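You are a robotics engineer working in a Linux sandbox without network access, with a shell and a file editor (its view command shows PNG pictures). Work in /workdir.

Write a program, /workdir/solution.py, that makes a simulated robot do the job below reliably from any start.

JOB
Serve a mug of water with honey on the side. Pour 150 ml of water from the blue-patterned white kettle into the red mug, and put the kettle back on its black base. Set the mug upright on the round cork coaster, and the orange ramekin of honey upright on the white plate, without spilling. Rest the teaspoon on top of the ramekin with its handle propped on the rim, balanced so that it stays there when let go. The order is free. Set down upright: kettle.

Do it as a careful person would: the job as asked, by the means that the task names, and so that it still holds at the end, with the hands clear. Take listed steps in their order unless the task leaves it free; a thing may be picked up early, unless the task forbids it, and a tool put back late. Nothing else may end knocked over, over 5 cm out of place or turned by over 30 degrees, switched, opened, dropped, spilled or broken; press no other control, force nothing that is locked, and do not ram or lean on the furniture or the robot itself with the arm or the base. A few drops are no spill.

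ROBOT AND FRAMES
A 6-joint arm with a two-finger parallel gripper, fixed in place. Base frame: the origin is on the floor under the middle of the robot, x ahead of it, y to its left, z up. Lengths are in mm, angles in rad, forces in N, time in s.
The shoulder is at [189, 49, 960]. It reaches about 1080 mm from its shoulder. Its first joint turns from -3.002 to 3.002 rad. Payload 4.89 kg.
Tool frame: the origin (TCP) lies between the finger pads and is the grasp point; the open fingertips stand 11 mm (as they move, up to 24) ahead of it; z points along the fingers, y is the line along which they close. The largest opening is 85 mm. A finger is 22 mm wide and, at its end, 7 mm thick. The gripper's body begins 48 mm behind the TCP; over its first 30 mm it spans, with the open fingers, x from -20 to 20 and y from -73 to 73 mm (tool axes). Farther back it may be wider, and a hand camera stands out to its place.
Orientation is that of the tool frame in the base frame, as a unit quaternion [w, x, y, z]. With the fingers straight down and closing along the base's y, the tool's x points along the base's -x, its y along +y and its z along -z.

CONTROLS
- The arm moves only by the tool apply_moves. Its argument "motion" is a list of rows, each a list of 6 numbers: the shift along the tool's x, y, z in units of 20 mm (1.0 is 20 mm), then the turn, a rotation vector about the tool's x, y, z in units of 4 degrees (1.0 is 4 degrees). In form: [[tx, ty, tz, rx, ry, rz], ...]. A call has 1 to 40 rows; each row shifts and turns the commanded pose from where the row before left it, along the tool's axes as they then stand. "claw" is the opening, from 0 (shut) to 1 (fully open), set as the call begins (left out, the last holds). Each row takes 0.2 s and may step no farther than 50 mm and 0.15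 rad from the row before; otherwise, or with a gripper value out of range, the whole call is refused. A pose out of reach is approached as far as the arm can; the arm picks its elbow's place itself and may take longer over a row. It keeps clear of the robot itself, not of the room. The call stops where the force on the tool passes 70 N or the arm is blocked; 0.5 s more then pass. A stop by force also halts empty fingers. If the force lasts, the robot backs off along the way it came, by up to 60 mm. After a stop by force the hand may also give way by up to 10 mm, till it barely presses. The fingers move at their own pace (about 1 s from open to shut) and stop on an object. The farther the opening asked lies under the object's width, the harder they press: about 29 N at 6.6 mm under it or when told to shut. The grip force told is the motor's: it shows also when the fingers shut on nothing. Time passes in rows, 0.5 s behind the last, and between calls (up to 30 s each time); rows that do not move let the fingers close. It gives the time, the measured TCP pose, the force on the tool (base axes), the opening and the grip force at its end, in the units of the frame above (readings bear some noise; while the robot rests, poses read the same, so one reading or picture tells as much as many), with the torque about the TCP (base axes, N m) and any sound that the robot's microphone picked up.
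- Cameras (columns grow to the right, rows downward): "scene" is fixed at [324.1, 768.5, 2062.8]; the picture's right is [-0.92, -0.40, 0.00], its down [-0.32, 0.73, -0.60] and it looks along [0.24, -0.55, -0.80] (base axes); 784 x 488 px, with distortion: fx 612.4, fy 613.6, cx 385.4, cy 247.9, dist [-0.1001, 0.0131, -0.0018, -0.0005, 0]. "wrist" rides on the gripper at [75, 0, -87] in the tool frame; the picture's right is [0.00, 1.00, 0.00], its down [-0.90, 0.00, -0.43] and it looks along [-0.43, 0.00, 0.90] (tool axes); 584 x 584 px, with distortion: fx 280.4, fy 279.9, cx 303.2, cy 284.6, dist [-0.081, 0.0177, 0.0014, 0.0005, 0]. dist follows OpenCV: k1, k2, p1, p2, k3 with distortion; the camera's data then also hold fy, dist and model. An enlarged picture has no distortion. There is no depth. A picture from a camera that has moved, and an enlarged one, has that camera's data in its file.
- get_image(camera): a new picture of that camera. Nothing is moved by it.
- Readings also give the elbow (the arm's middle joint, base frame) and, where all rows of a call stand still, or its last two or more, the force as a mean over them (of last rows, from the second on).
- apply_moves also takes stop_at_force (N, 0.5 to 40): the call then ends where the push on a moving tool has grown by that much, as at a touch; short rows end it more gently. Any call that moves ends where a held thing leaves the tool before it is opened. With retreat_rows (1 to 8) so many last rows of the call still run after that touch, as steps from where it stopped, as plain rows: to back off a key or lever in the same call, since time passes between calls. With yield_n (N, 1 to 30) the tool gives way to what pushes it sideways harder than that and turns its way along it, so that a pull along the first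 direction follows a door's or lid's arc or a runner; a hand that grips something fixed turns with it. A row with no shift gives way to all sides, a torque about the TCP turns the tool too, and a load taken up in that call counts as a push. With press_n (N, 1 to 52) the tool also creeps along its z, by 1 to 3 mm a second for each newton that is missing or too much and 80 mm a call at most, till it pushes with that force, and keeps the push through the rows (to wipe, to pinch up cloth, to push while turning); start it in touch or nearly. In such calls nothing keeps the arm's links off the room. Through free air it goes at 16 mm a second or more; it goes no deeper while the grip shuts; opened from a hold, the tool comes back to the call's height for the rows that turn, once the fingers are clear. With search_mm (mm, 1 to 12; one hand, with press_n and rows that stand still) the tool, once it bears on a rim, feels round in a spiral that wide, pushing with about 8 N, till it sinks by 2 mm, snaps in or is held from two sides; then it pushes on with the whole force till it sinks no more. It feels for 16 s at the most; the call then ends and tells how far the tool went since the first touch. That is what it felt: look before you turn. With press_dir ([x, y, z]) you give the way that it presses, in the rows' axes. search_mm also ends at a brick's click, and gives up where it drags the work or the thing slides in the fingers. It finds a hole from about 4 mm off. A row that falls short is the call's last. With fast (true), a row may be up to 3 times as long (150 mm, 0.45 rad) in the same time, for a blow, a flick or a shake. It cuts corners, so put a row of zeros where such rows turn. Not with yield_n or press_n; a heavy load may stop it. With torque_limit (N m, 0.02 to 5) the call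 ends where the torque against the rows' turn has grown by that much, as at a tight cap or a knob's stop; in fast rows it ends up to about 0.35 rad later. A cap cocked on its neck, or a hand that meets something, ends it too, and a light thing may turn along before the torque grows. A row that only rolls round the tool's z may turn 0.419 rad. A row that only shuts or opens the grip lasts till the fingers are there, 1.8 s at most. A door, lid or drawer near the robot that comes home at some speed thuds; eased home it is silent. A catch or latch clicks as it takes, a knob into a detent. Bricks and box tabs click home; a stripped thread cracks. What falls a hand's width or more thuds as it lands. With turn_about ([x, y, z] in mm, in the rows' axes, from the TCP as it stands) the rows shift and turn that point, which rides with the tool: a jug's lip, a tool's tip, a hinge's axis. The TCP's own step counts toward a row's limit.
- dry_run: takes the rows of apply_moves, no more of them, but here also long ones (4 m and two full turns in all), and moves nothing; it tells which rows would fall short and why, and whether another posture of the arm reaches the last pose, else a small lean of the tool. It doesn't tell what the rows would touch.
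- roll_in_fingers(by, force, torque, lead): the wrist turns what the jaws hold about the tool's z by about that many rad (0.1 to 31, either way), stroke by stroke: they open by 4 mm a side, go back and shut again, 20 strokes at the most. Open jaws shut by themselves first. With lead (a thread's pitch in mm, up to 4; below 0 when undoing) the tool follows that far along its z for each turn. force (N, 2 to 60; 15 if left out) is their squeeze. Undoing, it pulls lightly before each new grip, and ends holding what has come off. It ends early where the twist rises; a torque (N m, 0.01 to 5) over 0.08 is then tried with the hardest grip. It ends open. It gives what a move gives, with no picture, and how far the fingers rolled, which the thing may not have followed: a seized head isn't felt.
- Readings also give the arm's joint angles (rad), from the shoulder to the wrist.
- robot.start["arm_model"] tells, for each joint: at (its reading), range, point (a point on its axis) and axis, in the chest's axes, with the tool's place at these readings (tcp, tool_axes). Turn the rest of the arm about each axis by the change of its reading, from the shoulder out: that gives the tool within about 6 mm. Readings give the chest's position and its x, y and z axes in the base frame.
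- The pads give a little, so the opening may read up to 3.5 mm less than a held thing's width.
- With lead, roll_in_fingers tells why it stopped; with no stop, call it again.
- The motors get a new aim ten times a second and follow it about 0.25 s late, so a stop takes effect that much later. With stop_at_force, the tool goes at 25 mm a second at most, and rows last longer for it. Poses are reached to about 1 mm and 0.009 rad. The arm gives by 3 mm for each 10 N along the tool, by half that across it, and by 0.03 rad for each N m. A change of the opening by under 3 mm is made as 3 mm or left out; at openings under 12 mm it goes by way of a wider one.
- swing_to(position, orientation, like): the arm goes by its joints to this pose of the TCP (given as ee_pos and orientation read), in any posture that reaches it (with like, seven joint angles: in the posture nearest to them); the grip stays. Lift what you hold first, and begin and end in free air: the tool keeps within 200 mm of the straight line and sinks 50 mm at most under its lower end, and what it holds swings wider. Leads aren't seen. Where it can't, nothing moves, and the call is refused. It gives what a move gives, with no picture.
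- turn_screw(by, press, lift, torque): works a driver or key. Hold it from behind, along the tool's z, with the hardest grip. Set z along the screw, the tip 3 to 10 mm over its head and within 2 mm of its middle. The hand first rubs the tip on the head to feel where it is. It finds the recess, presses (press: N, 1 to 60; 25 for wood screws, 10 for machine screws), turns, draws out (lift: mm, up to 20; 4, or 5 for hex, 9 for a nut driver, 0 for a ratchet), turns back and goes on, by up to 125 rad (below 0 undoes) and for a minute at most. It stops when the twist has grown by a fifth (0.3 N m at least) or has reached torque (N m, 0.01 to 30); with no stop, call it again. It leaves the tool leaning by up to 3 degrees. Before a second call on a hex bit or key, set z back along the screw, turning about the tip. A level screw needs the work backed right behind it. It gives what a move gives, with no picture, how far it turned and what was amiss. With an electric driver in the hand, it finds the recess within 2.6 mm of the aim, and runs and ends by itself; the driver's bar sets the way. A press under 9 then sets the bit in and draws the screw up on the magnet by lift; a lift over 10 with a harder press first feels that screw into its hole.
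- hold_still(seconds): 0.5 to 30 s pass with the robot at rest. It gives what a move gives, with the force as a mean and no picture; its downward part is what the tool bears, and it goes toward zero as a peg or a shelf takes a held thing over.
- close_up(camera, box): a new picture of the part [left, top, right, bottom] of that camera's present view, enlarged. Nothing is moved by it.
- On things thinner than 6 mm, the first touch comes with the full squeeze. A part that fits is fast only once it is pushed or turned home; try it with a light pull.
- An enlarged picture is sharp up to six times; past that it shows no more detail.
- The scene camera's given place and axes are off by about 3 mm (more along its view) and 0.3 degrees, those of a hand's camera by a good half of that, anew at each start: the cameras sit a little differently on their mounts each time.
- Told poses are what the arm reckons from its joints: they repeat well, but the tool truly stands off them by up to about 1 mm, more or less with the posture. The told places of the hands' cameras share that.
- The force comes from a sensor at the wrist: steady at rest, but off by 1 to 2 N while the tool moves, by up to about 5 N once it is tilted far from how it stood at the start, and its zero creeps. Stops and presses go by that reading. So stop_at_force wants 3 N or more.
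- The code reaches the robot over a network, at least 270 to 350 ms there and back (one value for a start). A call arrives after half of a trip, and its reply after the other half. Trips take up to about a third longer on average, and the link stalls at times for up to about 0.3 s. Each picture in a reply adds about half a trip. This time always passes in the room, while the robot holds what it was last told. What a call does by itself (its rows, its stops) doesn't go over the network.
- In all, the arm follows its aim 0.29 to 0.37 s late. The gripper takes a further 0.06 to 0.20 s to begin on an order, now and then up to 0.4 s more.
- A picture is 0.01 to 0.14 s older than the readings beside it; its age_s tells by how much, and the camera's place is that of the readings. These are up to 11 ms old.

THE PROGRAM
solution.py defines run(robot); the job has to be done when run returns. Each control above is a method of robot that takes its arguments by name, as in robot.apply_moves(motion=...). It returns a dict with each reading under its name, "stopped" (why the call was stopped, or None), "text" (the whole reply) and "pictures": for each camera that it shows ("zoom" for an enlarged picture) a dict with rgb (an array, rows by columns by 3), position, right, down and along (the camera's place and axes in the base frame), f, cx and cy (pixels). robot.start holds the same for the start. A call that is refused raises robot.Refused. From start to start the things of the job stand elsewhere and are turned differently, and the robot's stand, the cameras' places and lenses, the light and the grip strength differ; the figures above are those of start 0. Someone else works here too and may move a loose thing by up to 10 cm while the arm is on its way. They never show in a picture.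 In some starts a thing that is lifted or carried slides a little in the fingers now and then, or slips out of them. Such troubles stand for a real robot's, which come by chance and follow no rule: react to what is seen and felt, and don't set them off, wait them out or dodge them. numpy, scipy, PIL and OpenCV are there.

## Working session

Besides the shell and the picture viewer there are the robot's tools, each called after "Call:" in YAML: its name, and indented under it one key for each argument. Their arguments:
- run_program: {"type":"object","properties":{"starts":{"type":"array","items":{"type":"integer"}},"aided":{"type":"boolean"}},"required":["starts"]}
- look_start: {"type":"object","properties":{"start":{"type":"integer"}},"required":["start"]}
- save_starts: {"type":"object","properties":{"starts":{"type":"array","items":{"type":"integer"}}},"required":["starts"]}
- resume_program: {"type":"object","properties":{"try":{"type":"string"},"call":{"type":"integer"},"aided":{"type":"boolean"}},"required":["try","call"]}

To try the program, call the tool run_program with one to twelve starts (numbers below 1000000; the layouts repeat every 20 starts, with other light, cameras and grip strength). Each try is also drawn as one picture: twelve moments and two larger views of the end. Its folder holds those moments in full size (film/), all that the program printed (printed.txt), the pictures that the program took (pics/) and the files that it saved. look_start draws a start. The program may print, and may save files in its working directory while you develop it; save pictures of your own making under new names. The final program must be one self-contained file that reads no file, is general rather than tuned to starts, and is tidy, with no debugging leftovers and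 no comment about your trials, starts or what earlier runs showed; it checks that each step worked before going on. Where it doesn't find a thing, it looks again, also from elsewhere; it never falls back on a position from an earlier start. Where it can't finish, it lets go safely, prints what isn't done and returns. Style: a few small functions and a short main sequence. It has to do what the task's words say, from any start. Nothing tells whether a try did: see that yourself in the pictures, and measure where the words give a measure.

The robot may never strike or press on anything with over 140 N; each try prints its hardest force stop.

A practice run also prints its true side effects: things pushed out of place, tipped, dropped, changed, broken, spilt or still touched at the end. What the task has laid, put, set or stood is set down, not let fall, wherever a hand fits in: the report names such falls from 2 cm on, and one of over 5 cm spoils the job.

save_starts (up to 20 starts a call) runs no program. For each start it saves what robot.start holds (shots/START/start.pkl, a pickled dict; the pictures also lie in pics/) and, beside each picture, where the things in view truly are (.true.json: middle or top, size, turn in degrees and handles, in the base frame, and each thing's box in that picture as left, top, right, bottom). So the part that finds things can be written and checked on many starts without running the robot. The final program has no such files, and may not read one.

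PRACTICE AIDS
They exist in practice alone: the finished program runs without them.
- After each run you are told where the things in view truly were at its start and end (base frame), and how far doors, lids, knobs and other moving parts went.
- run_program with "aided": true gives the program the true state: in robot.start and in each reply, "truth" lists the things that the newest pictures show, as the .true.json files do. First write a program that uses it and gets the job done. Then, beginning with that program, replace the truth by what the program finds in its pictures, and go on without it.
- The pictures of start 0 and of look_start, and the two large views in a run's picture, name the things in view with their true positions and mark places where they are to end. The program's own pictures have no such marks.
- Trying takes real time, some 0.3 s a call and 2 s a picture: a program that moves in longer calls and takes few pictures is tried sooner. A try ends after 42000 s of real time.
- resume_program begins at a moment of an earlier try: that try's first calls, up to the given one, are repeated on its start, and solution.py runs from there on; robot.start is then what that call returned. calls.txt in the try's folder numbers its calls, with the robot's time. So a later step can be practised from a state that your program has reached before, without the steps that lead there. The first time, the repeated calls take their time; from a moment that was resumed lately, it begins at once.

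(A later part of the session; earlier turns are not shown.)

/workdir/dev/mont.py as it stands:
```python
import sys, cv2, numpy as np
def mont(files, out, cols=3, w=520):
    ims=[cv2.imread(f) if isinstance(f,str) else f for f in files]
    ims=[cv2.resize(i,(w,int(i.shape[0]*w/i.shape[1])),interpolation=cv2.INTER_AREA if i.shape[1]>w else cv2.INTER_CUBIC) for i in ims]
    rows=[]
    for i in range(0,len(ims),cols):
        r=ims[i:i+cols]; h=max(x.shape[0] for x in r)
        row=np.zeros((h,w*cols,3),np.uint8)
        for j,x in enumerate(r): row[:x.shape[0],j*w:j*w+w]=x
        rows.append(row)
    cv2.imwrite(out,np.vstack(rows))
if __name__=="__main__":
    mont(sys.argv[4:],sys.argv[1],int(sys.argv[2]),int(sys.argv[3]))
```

View /workdir/runs/010_start0/film.png

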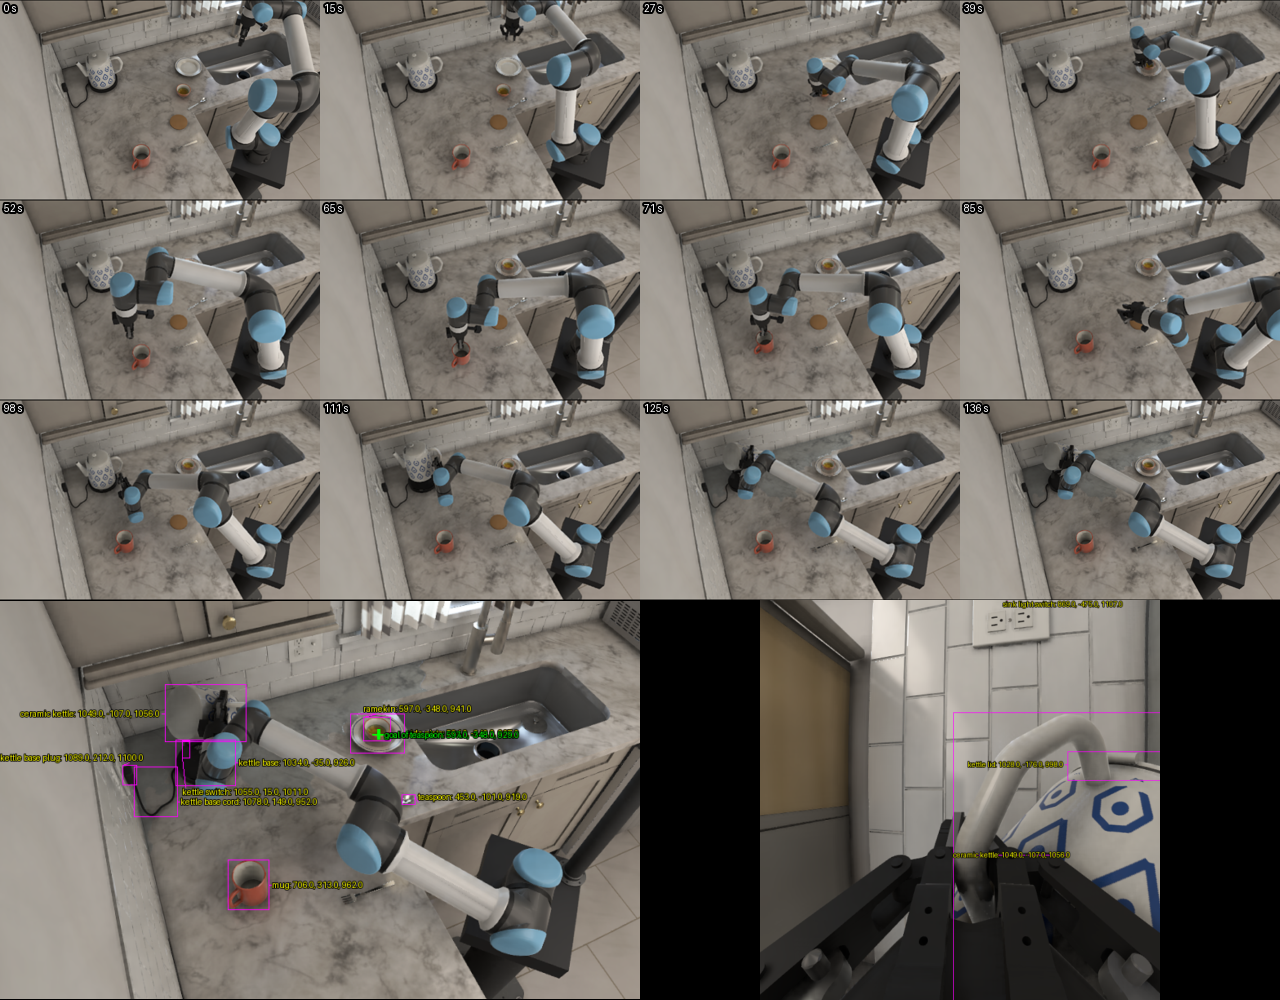

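```bash
cd /workdir && for i in 3 4 5 6 7; do echo "=== e$i"; grep -v '^\s*$' dev/e$i.py | cut -c1-220 | tail -22; done; for r in 004_start0 005_start0 006_start0 007_start0 008_start0; do echo "== $r"; cut -c1-170 runs/$r/printed.txt | head -24; done
```

```text
=== e3
def run(robot):
    np.set_printoptions(suppress=True, precision=2)
    a = Arm(robot); T = truth(robot.start)
    K = np.array([1034, -35, 0.]); u = heading(D(37)); Z = np.array([0, 0, 1.])
    R = tool(D(37), D(30))
    g = K - 123*u + 1052*Z
    a.go([650, -100, 1200], down(0), claw=0.6)
    a.go(g - 70*R[:, 2], R); r = robot.hold_still(seconds=1); print(r["mean force"], r["ft_torque"])
    r = a.go(g, R, step=10); print(r["ee_pos"], r["joint angles"])
    r = a.claw(0, 6); print(r["text"])
    def show(tag):
        r = robot.hold_still(seconds=1.5); print(tag, r["ee_pos"], r["orientation"], r["mean force"], r["ft_torque"], r["finger_gap"], r["finger_force"])
        sc = robot.start["pictures"]["scene"]
        r = robot.close_up(camera="scene", box=[170, 80, 370, 240]); print(truth(r).get("ceramic kettle"))
    show("closed")
    for dz in (5, 15, 40):
        r = a.go(g + dz*Z, R, step=3); print(r["stopped"]); show(dz)
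    a.pic()
    robot.hold_still(seconds=5); show("later")
=== e4
    def show(tag, box=(170, 80, 370, 240)):
        r = robot.hold_still(seconds=1); print(tag, r["ee_pos"], r["mean force"], r["ft_torque"], r["finger_gap"], r["finger_force"], "h" if "hardest" in r["text"] else "")
        r = robot.close_up(camera="scene", box=list(box)); k = truth(r).get("ceramic kettle")
        if k: print("     ", k["centre"], k["yaw"], k["tilt"], k["foot_top_z"], k["handles"])
    a.go([560, -50, 1100], down(0), claw=0.55)
    q = q6(a.last); print(q)
    q2 = q.copy(); q2[3] -= np.pi/2; q2[4] = -0.5; q2[5] = 1.7
    try:
        r = swing(a, kin, q2); print(r["text"])
    except robot.Refused as e:
        print("refused", e)
        for f in (0.34, 0.67, 1): r = swing(a, kin, q + (q2 - q)*f); print(r["ee_pos"], r["joint angles"], r["time"])
    R = side(beta, D(-9)); g = K - 92.5*u + 1037*UP
    r = a.go(g - 130*t + 100*UP, R); print(r["joint angles"])
    r = a.go(g - 60*t, R); print(r["joint angles"]); a.pic(tag="pre")
    show("pre")
    r = a.go(g + 8*t, R, step=5, stop_at_force=6); print(r["stopped"], r["ee_pos"])
    show("in"); a.pic()
    r = a.claw(85, 6); show("open"); a.pic()
    for dz in (5, 15, 40):
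        r = a.go(g + 8*t + dz*UP, R, step=3); print(r["stopped"]); show(dz)
    a.pic()
=== e5
def run(robot):
    np.set_printoptions(suppress=True, precision=2)
    a = Arm(robot); kin = Kin(robot.start)
    K = np.array([1034, -35, 0.]); beta = D(37); u = heading(beta); t = heading(beta - np.pi/2)
    def show(tag, box=(170, 60, 370, 240)):
        r = robot.hold_still(seconds=1); p, R = pose_of(r)
        print(tag, "tcp", np.array([(p-K)@u, (p-K)@t, p[2]]), "roll %.1f pitch %.1f" % (np.degrees(np.arcsin(R[2, 0])), np.degrees(np.arcsin(R[2, 2]))), r["mean force"], r["ft_torque"], r["finger_gap"], r["finger_force"]
        r = robot.close_up(camera="scene", box=list(box)); k = truth(r).get("ceramic kettle")
        if k: print("     ", k["centre"], k["yaw"], k["tilt"], k["foot_top_z"], k["handles"])
    a.go([560, -50, 1100], down(0), claw=64/85)
    q = q6(a.last); q[3] -= np.pi/2; q[4] = -0.5; q[5] = 0.8
    swing(a, kin, q)
    def at(s, z, d, roll): return K + s*u + z*UP + d*t, side(beta, D(roll))
    a.go(*at(-123, 1130, -130, 50)); a.go(*at(-123, 1036, -50, 50)); a.pic(tag="pre"); show("pre")
    r = a.go(*at(-123, 1036, 8, 50), step=5, stop_at_force=6); print(r["stopped"])
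    show("in"); a.pic()
    a.go(*at(-120.4, 1041.5, 8, 35), step=2, turn=0.03); show("engage"); a.pic()
    a.go(*at(-121.4, 1046, 8, 30), step=2, turn=0.03); show("1"); a.pic()
    a.go(*at(-122.4, 1052, 8, 25), step=2, turn=0.03); show("2"); a.pic()
    a.go(*at(-122.4, 1070, 8, 25), step=3, turn=0.03); show("3"); a.pic()
    a.go(*at(-122.4, 1100, 8, 25), step=5, turn=0.03); show("4"); a.pic()
    robot.hold_still(seconds=15); show("5"); a.pic()
=== e6
        r = robot.hold_still(seconds=s); p, R = pose_of(r)
        print(tag, r["time"], "roll %.2f" % np.degrees(np.arctan2(R[2, 0], -R[2, 1])), r["mean force"], r["ft_torque"], r["finger_gap"], r["finger_force"], [l for l in r["text"].split("\n") if "sound" in l or "hear" in l
        if pic:
            r2 = robot.close_up(camera="scene", box=[280, 280, 440, 420]); k = truth(r2).get("ceramic kettle")
            if k: print("     ", k["centre"], k["yaw"], k["tilt"], k["foot_top_z"], k["handles"])
        return r["mean force"][2]
    show(0, True, 2)
    a.path([held(lip(D(t)), beta, D(t)) for t in (10, 15, 20, 25)], step=15, turn=0.05)
    w0 = show(25, True, 3)
    th = 25
    while th < 62:
        th += 2 if th < 35 else 1
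        a.go(*held(lip(D(th)), beta, D(th)))
        w = show(th); 
        if w - w0 > 0.35: break
    for i in range(4): w = show(th, True)
    for i in range(6): w = show(th)
    a.go(*held(lip(D(th+1)), beta, D(th+1)))
    for i in range(2): w = show(th+1, True)
    for i in range(6): w = show(th+1)
    a.path([held(lip(D(t)), beta, D(t)) for t in (th-5, 30, 25)], step=15, turn=0.05)
    show(25, True, 3); show(25, False, 3)
=== e7
    beta = D(80); u = heading(beta)
    a.path([held(K + [-90, 100, 1225], D(50), 0), held(M - 12*u + 1225*UP, beta, 0)], step=20, turn=0.05)
    def lip(th): return M - 12*u + UP*(915 + max(125, 168*np.cos(th) - 48*np.sin(th) + 50, 93 + 15 + 28*np.tan(D(75) - th)))
    show(0, True)
    a.path([held(lip(D(t)), beta, D(t)) for t in (10, 20, 30)], step=15, turn=0.05)
    w0 = show(30, True, 2)
    th = 36
    while th < 64:
        th += 2
        a.go(*held(lip(D(th)), beta, D(th)), step=10, turn=0.03)
        w = show(th, th in (44, 52, 60))
        if w - w0 > 0.3: break
    zoom_at(a, sc, "scene", M + 1010*UP, 100)
    for i in range(5): w = show(th)
    zoom_at(a, sc, "scene", M + 1010*UP, 100)
    while th < 66 and w - w0 < 1.3:
        th += 1
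        a.go(*held(lip(D(th)), beta, D(th)))
        for i in range(3): w = show(th)
    show(th, True)
    a.path([held(lip(D(t)), beta, D(t)) for t in (th-5, 38, 30)], step=15, turn=0.05)
    show(30, True, 2); zoom_at(a, sc, "scene", M + 1010*UP, 100)
== 004_start0
[0.05, 0.83, -0.24] [-0.11, -0.02, -0.05]
[936.2, -108.5, 1051.8] [-0.499, 0.757, 0.0, 1.215, 2.594, 0.665, -0.836]
time: 15.9
ee_pos: [936.2, -108.6, 1051.8]
orientation: [0.473, -0.274, 0.823, 0.157]
force: [0.1, 1.3, 0.3]
mean force: [-0.54, 1.48, -0.38]
ft_torque: [0.02, -0.12, -0.31]
finger_gap: 15.5
finger_force: 28.6
joint angles: [-0.499, 0.757, 0.0, 1.215, 2.594, 0.665, -0.833]
elbow: [320.1, -134.1, 1269.0]
joints allow a turn about the tool's z of: [3.84, -2.094]
chest position: [0.0, -0.1, 960.0]
chest axes: [[1.0, 0.0, 0.0], [0.0, 1.0, 0.0], [0.0, 0.0, 1.0]]
hardest press of base, trunk or arm so far: 51 N
stops so far: 1
closed [936.2, -108.6, 1051.8] [0.473, -0.274, 0.823, 0.157] [-0.44, 1.29, -0.16] [0.19, -0.31, -0.38] 15.5 28.9
{'name': 'ceramic kettle', 'centre': [1028.0, -39.0, 1020.0], 'size': [261.0, 154.0, 178.0], 'yaw': -143.0, 'tilt': 0, 'foot_top_z': [931.0, 1109.0], 'handles': [[934.0, 
None
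5 [937.0, -108.8, 1055.5] [0.471, -0.276, 0.822, 0.16] [0.77, 2.89, -8.7] [-0.14, 0.0, -0.15] 15.5 28.7
{'name': 'ceramic kettle', 'centre': [1028.0, -40.0, 1021.0], 'size': [261.0, 154.0, 178.0], 'yaw': -143.0, 'tilt': 1, 'foot_top_z': [930.0, 1113.0], 'handles': [[934.0, 
None
15 [934.1, -109.7, 1069.1] [0.477, -0.273, 0.821, 0.159] [0.73, 2.88, -8.2] [-0.11, -0.04, -0.16] 15.2 29.1
== 005_start0
[-0.37 -0.01  1.69  1.68  1.57 -0.37]
time: 6.4
ee_pos: [651.6, 143.6, 1242.0]
orientation: [0.659, -0.621, 0.339, -0.254]
force: [-0.5, 3.3, -0.8]
ft_torque: [0.11, -0.19, -0.4]
finger_gap: 47.4
finger_force: 0.0
joint angles: [-0.367, -0.01, 0.0, 1.691, 0.106, -0.499, 1.698]
elbow: [58.1, 7.8, 1385.0]
chest position: [0.0, -0.1, 960.0]
chest axes: [[1.0, 0.0, 0.0], [0.0, 1.0, 0.0], [0.0, 0.0, 1.0]]
[0.105, 0.792, 0.0, 0.829, 0.049, -2.599, 1.735]
[0.023, 0.915, 0.0, 0.869, 0.222, -2.519, 1.716]
pre [923.0, -43.1, 1037.1] [2.43, 1.88, -0.13] [-0.03, 0.04, -0.38] 47.4 0.0 
      [1028.0, -40.0, 1020.0] -143.0 0 [931.0, 1109.0] [[934.0, -111.0, 1046.0]]
stopped in row 14: the force on the tool changed by as much as was asked; the commanded pose now lies on the row's line, as far along as the tool got [963.4, -95.0, 1037.
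in [963.2, -94.8, 1037.2] [1.99, 1.31, -0.38] [-0.12, -0.01, -0.36] 47.4 0.1 
      [1029.0, -40.0, 1020.0] -143.0 0 [931.0, 1109.0] [[935.0, -111.0, 1046.0]]
open [964.4, -96.1, 1040.4] [5.26, -0.89, 6.7] [-0.57, 0.57, -0.48] 83.6 0.0 
      [1030.0, -41.0, 1020.0] -145.0 0 [930.0, 1111.0] [[933.0, -108.0, 1046.0]]
None
5 [964.9, -95.9, 1040.7] [0.52, 3.48, -2.39] [-0.73, 0.79, -0.35] 83.6 0.1 
      [1030.0, -41.0, 1020.0] -145.0 0 [931.0, 1110.0] [[933.0, -108.0, 1046.0]]
== 006_start0
pre tcp [-122.09  -49.68 1035.9 ] roll 49.7 pitch 0.0 [2.73, 1.84, -0.06] [-0.05, 0.01, -0.45] 64.4 0.1 
      [1028.0, -40.0, 1020.0] -143.0 0 [931.0, 1109.0] [[934.0, -111.0, 1046.0]]
None
in tcp [-123.22    8.32 1035.7 ] roll 50.2 pitch 0.2 [2.56, 2.08, -0.35] [-0.1, 0.0, -0.39] 64.4 0.0 
      [1028.0, -40.0, 1020.0] -143.0 0 [931.0, 1109.0] [[934.0, -111.0, 1046.0]]
engage tcp [-120.2     7.97 1041.3 ] roll 35.2 pitch -0.2 [3.05, 2.25, -1.03] [-0.05, 0.05, -0.41] 64.4 0.1 
      [1028.0, -40.0, 1020.0] -143.0 0 [931.0, 1109.0] [[934.0, -111.0, 1046.0]]
1 tcp [-121.36    8.34 1043.3 ] roll 32.3 pitch 0.4 [2.86, 2.02, -13.6] [-0.96, 1.06, -0.43] 64.4 0.6 
      [1025.0, -42.0, 1021.0] -143.0 1 [930.0, 1113.0] [[931.0, -113.0, 1049.0]]
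2 tcp [-122.8     8.26 1052.  ] roll 25.6 pitch 0.1 [2.31, 1.77, -14.64] [-1.18, 1.23, -0.34] 64.8 1.2 
      [1025.0, -41.0, 1043.0] -143.0 6 [941.0, 1144.0] [[929.0, -114.0, 1057.0]]
3 tcp [-123.64    7.38 1070.3 ] roll 24.8 pitch -0.3 [2.75, 1.71, -14.43] [-1.11, 1.27, -0.43] 64.8 1.3 
      [1024.0, -42.0, 1063.0] -143.0 6 [959.0, 1166.0] [[928.0, -114.0, 1075.0]]
4 tcp [-123.88    8.2  1099.6 ] roll 24.8 pitch -0.3 [2.53, 1.49, -14.76] [-1.15, 1.25, -0.41] 64.8 1.2 
      [1024.0, -42.0, 1092.0] -143.0 6 [989.0, 1195.0] [[928.0, -115.0, 1105.0]]
5 tcp [-123.88    8.2  1099.6 ] roll 24.8 pitch -0.3 [2.47, 1.55, -14.72] [-1.15, 1.26, -0.35] 64.8 1.3 
      [1024.0, -43.0, 1092.0] -143.0 6 [989.0, 1195.0] [[928.0, -115.0, 1105.0]]
== 007_start0
0 77.4 roll 28.74 [1.39, 2.14, -14.89] [-1.57, -0.01, -0.35] 65.9 15.2 []
      [564.0, 191.0, 1151.0] -98.0 3 [1055.0, 1247.0] [[548.0, 75.0, 1182.0]]
25 86.0 roll 56.82 [1.1, 2.2, -14.43] [-0.74, -0.13, -0.33] 64.4 1.1 []
      [564.0, 158.0, 1042.0] -101.0 41 [889.0, 1196.0] [[550.0, 88.0, 1140.0]]
27 89.8 roll 58.42 [0.59, -0.55, -9.62] [-0.21, -0.18, -0.33] 64.4 0.7 []
27 91.6 roll 58.42 [0.61, -0.53, -9.63] [-0.22, -0.23, -0.31] 64.4 0.9 []
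      [563.0, 159.0, 1043.0] -101.0 42 [890.0, 1197.0] [[550.0, 89.0, 1141.0]]
27 93.9 roll 58.42 [0.59, -0.48, -9.65] [-0.22, -0.21, -0.3] 64.4 0.9 []
      [563.0, 159.0, 1043.0] -101.0 42 [890.0, 1197.0] [[550.0, 89.0, 1141.0]]
27 96.2 roll 58.42 [0.58, -0.39, -9.69] [-0.22, -0.22, -0.29] 64.4 0.9 []
      [563.0, 159.0, 1043.0] -101.0 42 [890.0, 1197.0] [[550.0, 89.0, 1141.0]]
27 98.5 roll 58.42 [0.62, -0.36, -9.74] [-0.23, -0.23, -0.3] 64.4 0.2 []
      [563.0, 159.0, 1043.0] -101.0 42 [890.0, 1197.0] [[550.0, 89.0, 1141.0]]
27 100.8 roll 58.42 [0.61, -0.35, -9.75] [-0.23, -0.22, -0.32] 64.4 1.1 []
27 102.6 roll 58.42 [0.63, -0.36, -9.79] [-0.22, -0.18, -0.35] 64.4 0.7 []
27 104.5 roll 58.42 [0.6, -0.31, -9.8] [-0.23, -0.21, -0.33] 64.4 1.7 []
27 106.3 roll 58.42 [0.59, -0.3, -9.84] [-0.23, -0.23, -0.3] 64.4 0.9 []
27 108.1 roll 58.42 [0.6, -0.22, -9.86] [-0.24, -0.26, -0.35] 64.4 1.0 []
27 109.9 roll 58.42 [0.58, -0.22, -9.9] [-0.23, -0.22, -0.35] 64.4 0.8 []
28 113.0 roll 59.60 [0.88, 1.2, -12.45] [-0.56, -0.26, -0.31] 64.4 1.0 []
      [563.0, 160.0, 1046.0] -101.0 43 [891.0, 1201.0] [[550.0, 92.0, 1145.0]]
28 115.3 roll 59.60 [0.9, 1.28, -12.5] [-0.56, -0.2, -0.33] 64.4 1.3 []
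      [563.0, 160.0, 1046.0] -101.0 43 [891.0, 1201.0] [[550.0, 92.0, 1145.0]]
28 117.6 roll 59.60 [0.88, 1.21, -12.51] [-0.56, -0.23, -0.32] 64.4 1.1 []
== 008_start0
in 14.6 roll 51.91 pitch -3.1 [2.19, 1.86, -0.2] [-0.11, -0.01, -0.33] 52.5 0.1 []
up 20.7 roll 30.58 pitch -2.8 [2.44, 1.54, -14.57] [-0.97, 1.4, -0.38] 53.6 17.1 []
      tilt -1.8/2 dyaw 0.5 {'phi': 32.4, 's': -119.9, 'z': 1034.7, 'd': -7.3}
0 32.8 roll 32.44 pitch -3.1 [1.41, 2.32, -14.88] [-1.63, 0.25, -0.35] 53.6 17.0 []
      tilt -0.3/0 dyaw -0.6 {'phi': 32.8, 's': -119.5, 'z': 1035.1, 'd': -8.1}
30 39.7 roll 61.85 pitch -2.5 [1.37, 2.28, -15.31] [-1.23, 0.08, -0.32] 53.6 16.3 []
      tilt 29.0/29 dyaw -1.3 {'phi': 32.9, 's': -119.1, 'z': 1034.6, 'd': -7.9}
38 44.6 roll 71.41 pitch -3.4 [1.19, 2.09, -15.11] [-1.0, 0.09, -0.29] 53.3 16.1 []
40 47.9 roll 73.19 pitch -3.1 [1.22, 2.09, -15.44] [-1.0, 0.02, -0.24] 53.3 15.3 []
42 53.5 roll 77.98 pitch -3.2 [1.22, 2.28, -15.06] [-0.85, 0.14, -0.28] 51.1 10.9 []
44 56.9 roll 78.49 pitch -3.5 [1.21, 2.19, -14.97] [-0.86, 0.11, -0.35] 51.1 10.6 []
      tilt 45.9/46 dyaw -0.8 {'phi': 32.6, 's': -119.9, 'z': 1032.2, 'd': -8.1}
44 59.6 roll 78.49 pitch -3.5 [1.24, 2.21, -14.95] [-0.85, 0.13, -0.33] 51.1 10.8 []
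44 61.5 roll 78.49 pitch -3.5 [1.19, 2.25, -14.9] [-0.86, 0.11, -0.3] 51.1 11.1 []
44 63.3 roll 78.49 pitch -3.5 [1.21, 2.27, -14.92] [-0.85, 0.17, -0.35] 51.1 10.4 []
44 65.1 roll 78.49 pitch -3.5 [1.21, 2.27, -14.92] [-0.86, 0.13, -0.31] 51.1 11.0 []
44 66.9 roll 78.49 pitch -3.5 [1.19, 2.26, -14.89] [-0.86, 0.1, -0.29] 51.1 10.7 []
45 70.5 roll 77.61 pitch -2.9 [0.97, 2.3, -15.17] [-0.87, 0.09, -0.34] 51.1 10.9 []
45 72.3 roll 77.61 pitch -2.9 [1.0, 2.33, -15.16] [-0.86, 0.11, -0.27] 51.1 10.4 []
45 74.1 roll 77.61 pitch -2.9 [0.97, 2.36, -15.16] [-0.88, 0.05, -0.24] 51.1 11.2 []
46 77.1 roll 78.45 pitch -3.0 [0.96, 1.97, -14.95] [-0.84, 0.12, -0.24] 51.1 10.9 []
46 78.9 roll 78.45 pitch -3.0 [1.0, 1.96, -14.93] [-0.85, 0.11, -0.24] 51.1 10.8 []
46 80.8 roll 78.45 pitch -3.0 [1.01, 1.97, -14.94] [-0.86, 0.07, -0.23] 51.1 10.9 []
47 83.8 roll 79.26 pitch -3.1 [0.94, 2.2, -15.07] [-0.84, 0.07, -0.33] 51.1 10.9 []
```

```bash
cd /workdir && ls runs/010_start0/pics | grep png | tr '\n' ' '
```

```text
000_scene.png 000_wrist.png 002_wrist.png 003_zoom.png 006_wrist.png 009_wrist.png 011_wrist.png 014_wrist.png 022_wrist.png 030_wrist.png 032_wrist.png 035_wrist.png 037_wrist.png 039_wrist.png 053_wrist.png 055_wrist.png 056_zoom.png 059_wrist.png 060_zoom.png 066_wrist.png 072_wrist.png 075_wrist.png 077_wrist.png 080_wrist.png 082_wrist.png 083_wrist.png 084_wrist.png 085_wrist.png 087_wrist.png 088_wrist.png 089_wrist.png 090_wrist.png 091_wrist.png 092_wrist.png 093_wrist.png 094_wrist.png 095_wrist.png 097_wrist.png 098_wrist.png 099_wrist.png 100_wrist.png 101_wrist.png 102_wrist.png 
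```

```bash
cd /workdir && P=runs/010_start0/pics; python3 dev/mont.py tmp/m.png 3 584 $P/066_wrist.png $P/072_wrist.png $P/075_wrist.png $P/077_wrist.png $P/080_wrist.png $P/056_zoom.png; cut -c1-170 runs/004_start0/printed.txt | tail -8 | cut -c1-220;  cut -c1-170 runs/005_start0/printed.txt | tail -8; for r in 008_start0 008_start6 008_start8 008_start9; do echo == $r; grep -B1 tilt runs/$r/printed.txt | grep -v '^--' | cut -c1-130 | paste - - | cut -c1-200; done
```

```text
None
15 [934.1, -109.7, 1069.1] [0.477, -0.273, 0.821, 0.159] [0.73, 2.88, -8.2] [-0.11, -0.04, -0.16] 15.2 29.1
{'name': 'ceramic kettle', 'centre': [1024.0, -42.0, 1027.0], 'size': [261.0, 154.0, 178.0], 'yaw': -143.0, 'tilt': 5, 'foot_top_z': [926.0, 1127.0], 'handles': [[932.0, 
None
40 [934.9, -109.8, 1093.4] [0.476, -0.273, 0.821, 0.158] [0.66, 2.48, -8.54] [-0.13, -0.01, -0.15] 15.2 29.3
{'name': 'ceramic kettle', 'centre': [1019.0, -46.0, 1035.0], 'size': [261.0, 154.0, 178.0], 'yaw': -143.0, 'tilt': 13, 'foot_top_z': [920.0, 1151.0], 'handles': [[932.0,
later [935.8, -110.0, 1094.1] [0.474, -0.276, 0.821, 0.158] [1.16, 2.34, -8.24] [-0.18, -0.13, -0.27] 15.2 29.0
{'name': 'ceramic kettle', 'centre': [1020.0, -46.0, 1036.0], 'size': [261.0, 154.0, 178.0], 'yaw': -143.0, 'tilt': 13, 'foot_top_z': [919.0, 1152.0], 'handles': [[933.0,
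5 [964.9, -95.9, 1040.7] [0.52, 3.48, -2.39] [-0.73, 0.79, -0.35] 83.6 0.1 
      [1030.0, -41.0, 1020.0] -145.0 0 [931.0, 1110.0] [[933.0, -108.0, 1046.0]]
None
15 [965.6, -98.5, 1050.7] [2.05, 1.49, -12.24] [-0.83, 0.72, -0.36] 82.5 0.1 
      [1036.0, -49.0, 1027.0] -148.0 6 [930.0, 1124.0] [[938.0, -114.0, 1052.0]]
None
40 [963.7, -97.1, 1079.6] [2.42, 1.74, -0.35] [-0.09, -0.03, -0.35] 85.1 0.0 
      [1037.0, -40.0, 1020.0] -104.0 0 [931.0, 1109.0] [[1009.0, -155.0, 1046.0]]
== 008_start0
up 20.7 roll 30.58 pitch -2.8 [2.44, 1.54, -14.57] [-0.97, 1.4, -0.38] 53.6 17.1 []	      tilt -1.8/2 dyaw 0.5 {'phi': 32.4, 's': -119.9, 'z': 1034.7, 'd': -7.3}
0 32.8 roll 32.44 pitch -3.1 [1.41, 2.32, -14.88] [-1.63, 0.25, -0.35] 53.6 17.0 []	      tilt -0.3/0 dyaw -0.6 {'phi': 32.8, 's': -119.5, 'z': 1035.1, 'd': -8.1}
30 39.7 roll 61.85 pitch -2.5 [1.37, 2.28, -15.31] [-1.23, 0.08, -0.32] 53.6 16.3 []	      tilt 29.0/29 dyaw -1.3 {'phi': 32.9, 's': -119.1, 'z': 1034.6, 'd': -7.9}
44 56.9 roll 78.49 pitch -3.5 [1.21, 2.19, -14.97] [-0.86, 0.11, -0.35] 51.1 10.6 []	      tilt 45.9/46 dyaw -0.8 {'phi': 32.6, 's': -119.9, 'z': 1032.2, 'd': -8.1}
66 217.3 roll 98.27 pitch -3.3 [1.26, 2.25, -15.08] [-0.4, 0.03, -0.3] 52.2 1.1 []	      tilt 62.1/62 dyaw -1.3 {'phi': 36.2, 's': -122.1, 'z': 1031.5, 'd': -7.7}
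30 224.4 roll 67.33 pitch -2.9 [1.02, 2.9, -14.74] [-1.08, 0.15, -0.42] 52.9 2.4 []	      tilt 36.4/36 dyaw -1.1 {'phi': 30.9, 's': -120.0, 'z': 1030.9, 'd': -8.4}
== 008_start6
up 19.0 roll 30.19 pitch -3.2 [0.64, -1.45, -13.18] [-0.72, 1.6, 0.13] 53.9 19.8 []	      tilt -1.9/2 dyaw 0.2 {'phi': 32.0, 's': -119.0, 'z': 1034.6, 'd': -8.3}
0 29.9 roll 32.03 pitch -2.9 [-0.18, -0.94, -13.66] [-1.5, 0.5, 0.24] 53.6 19.6 []	      tilt -0.4/1 dyaw -1.2 {'phi': 32.4, 's': -118.0, 'z': 1034.9, 'd': -7.9}
30 37.8 roll 61.24 pitch -3.0 [-0.11, -1.07, -13.17] [-1.12, 0.52, 0.24] 53.6 19.1 []	      tilt 28.4/28 dyaw -1.7 {'phi': 32.9, 's': -118.6, 'z': 1035.0, 'd': -8.0}
66 242.6 roll 99.06 pitch -3.0 [-0.21, -1.31, -14.32] [-0.3, 0.22, 0.26] 53.1 0.9 []	      tilt 63.4/63 dyaw 9.6 {'phi': 35.6, 's': -123.2, 'z': 1028.2, 'd': -3.1}
30 250.4 roll 64.72 pitch -2.7 [-0.17, -1.15, -0.44] [0.13, 0.13, 0.24] 52.5 0.0 []	      tilt 62.1/75 dyaw -2.7 {'phi': 2.6, 's': -130.9, 'z': 1075.7, 'd': -110.4}
== 008_start8
up 20.3 roll 29.67 pitch -3.1 [3.21, -0.79, -13.14] [-0.73, 1.52, -0.4] 53.2 20.9 []	      tilt -3.3/4 dyaw 0.7 {'phi': 32.9, 's': -120.1, 'z': 1035.3, 'd': -8.3}
0 31.6 roll 32.64 pitch -3.6 [2.93, -0.89, -15.38] [-1.62, 0.37, 0.0] 53.2 19.8 []	      tilt -0.9/1 dyaw 2.3 {'phi': 33.5, 's': -119.5, 'z': 1035.9, 'd': -8.7}
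30 39.4 roll 63.05 pitch -2.6 [3.18, -0.93, -15.41] [-1.22, 0.18, -0.03] 53.2 20.1 []	      tilt 29.1/29 dyaw -1.9 {'phi': 34.0, 's': -119.3, 'z': 1035.7, 'd': -9.3}
44 54.6 roll 78.21 pitch -3.2 [2.62, -0.63, -15.64] [-0.83, 0.1, -0.09] 52.8 1.9 []	      tilt 47.0/47 dyaw -1.7 {'phi': 31.2, 's': -119.4, 'z': 1030.8, 'd': -9.3}
52 67.9 roll 83.27 pitch -3.0 [2.89, -1.0, -15.51] [-0.68, 0.07, -0.02] 52.8 2.4 []	      tilt 52.4/52 dyaw -2.2 {'phi': 30.9, 's': -119.5, 'z': 1030.7, 'd': -8.8}
60 81.0 roll 90.64 pitch -2.8 [3.13, -1.32, -15.81] [-0.47, 0.0, 0.03] 52.8 2.3 []	      tilt 59.3/59 dyaw -2.2 {'phi': 31.4, 's': -119.3, 'z': 1031.3, 'd': -8.7}
66 114.1 roll 97.11 pitch -3.1 [2.89, -0.75, -15.36] [-0.37, 0.05, -0.06] 52.4 0.5 []	      tilt 62.3/62 dyaw -2.8 {'phi': 34.8, 's': -121.0, 'z': 1031.0, 'd': -9.3}
30 121.3 roll 66.15 pitch -2.8 [2.88, -0.18, -15.2] [-1.12, 0.19, -0.13] 52.8 2.3 []	      tilt 35.1/35 dyaw -1.4 {'phi': 31.1, 's': -119.4, 'z': 1030.7, 'd': -8.9}
== 008_start9
up 19.2 roll 36.01 pitch -3.0 [1.84, -0.54, -6.15] [-0.37, -0.19, 0.28] 52.1 0.0 []	      tilt 0.1/0 dyaw 1.1 {'phi': 35.9, 's': -120.5, 'z': 1035.0, 'd': -9.2}
0 30.7 roll 34.30 pitch -1.1 [-0.43, -2.14, -17.5] [-1.79, -0.01, 0.31] 53.6 17.1 []	      tilt 0.1/1 dyaw -2.5 {'phi': 34.2, 's': -118.5, 'z': 1037.5, 'd': -8.8}
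30 37.4 roll 63.24 pitch -2.7 [-0.4, -2.4, -17.59] [-1.36, -0.07, 0.36] 53.6 17.5 []	      tilt 28.6/29 dyaw -1.3 {'phi': 34.6, 's': -119.4, 'z': 1037.3, 'd': -8.9}
44 52.6 roll 81.61 pitch -3.7 [-0.42, -2.17, -17.55] [-0.87, -0.13, 0.3] 52.7 2.3 []	      tilt 47.4/47 dyaw -1.7 {'phi': 34.2, 's': -120.1, 'z': 1036.1, 'd': -9.7}
52 65.7 roll 85.87 pitch -3.0 [0.13, -1.83, -17.53] [-0.72, -0.13, 0.24] 52.7 2.0 []	      tilt 51.7/52 dyaw -1.1 {'phi': 34.2, 's': -120.0, 'z': 1036.0, 'd': -8.9}
60 79.0 roll 94.00 pitch -3.1 [-0.25, -2.61, -17.39] [-0.5, -0.19, 0.32] 52.4 1.4 []	      tilt 59.3/59 dyaw -2.2 {'phi': 34.8, 's': -119.5, 'z': 1036.1, 'd': -9.2}
66 111.3 roll 100.79 pitch -3.1 [0.41, -2.09, -17.43] [-0.47, -0.18, 0.32] 52.4 1.0 []	      tilt 59.7/60 dyaw -2.3 {'phi': 41.1, 's': -122.7, 'z': 1037.2, 'd': -9.6}
30 118.5 roll 72.20 pitch -2.9 [-0.05, -2.02, -17.15] [-1.09, -0.05, 0.29] 53.3 3.1 []	      tilt 38.7/38 dyaw -0.5 {'phi': 33.5, 's': -119.5, 'z': 1035.7, 'd': -9.0}
```

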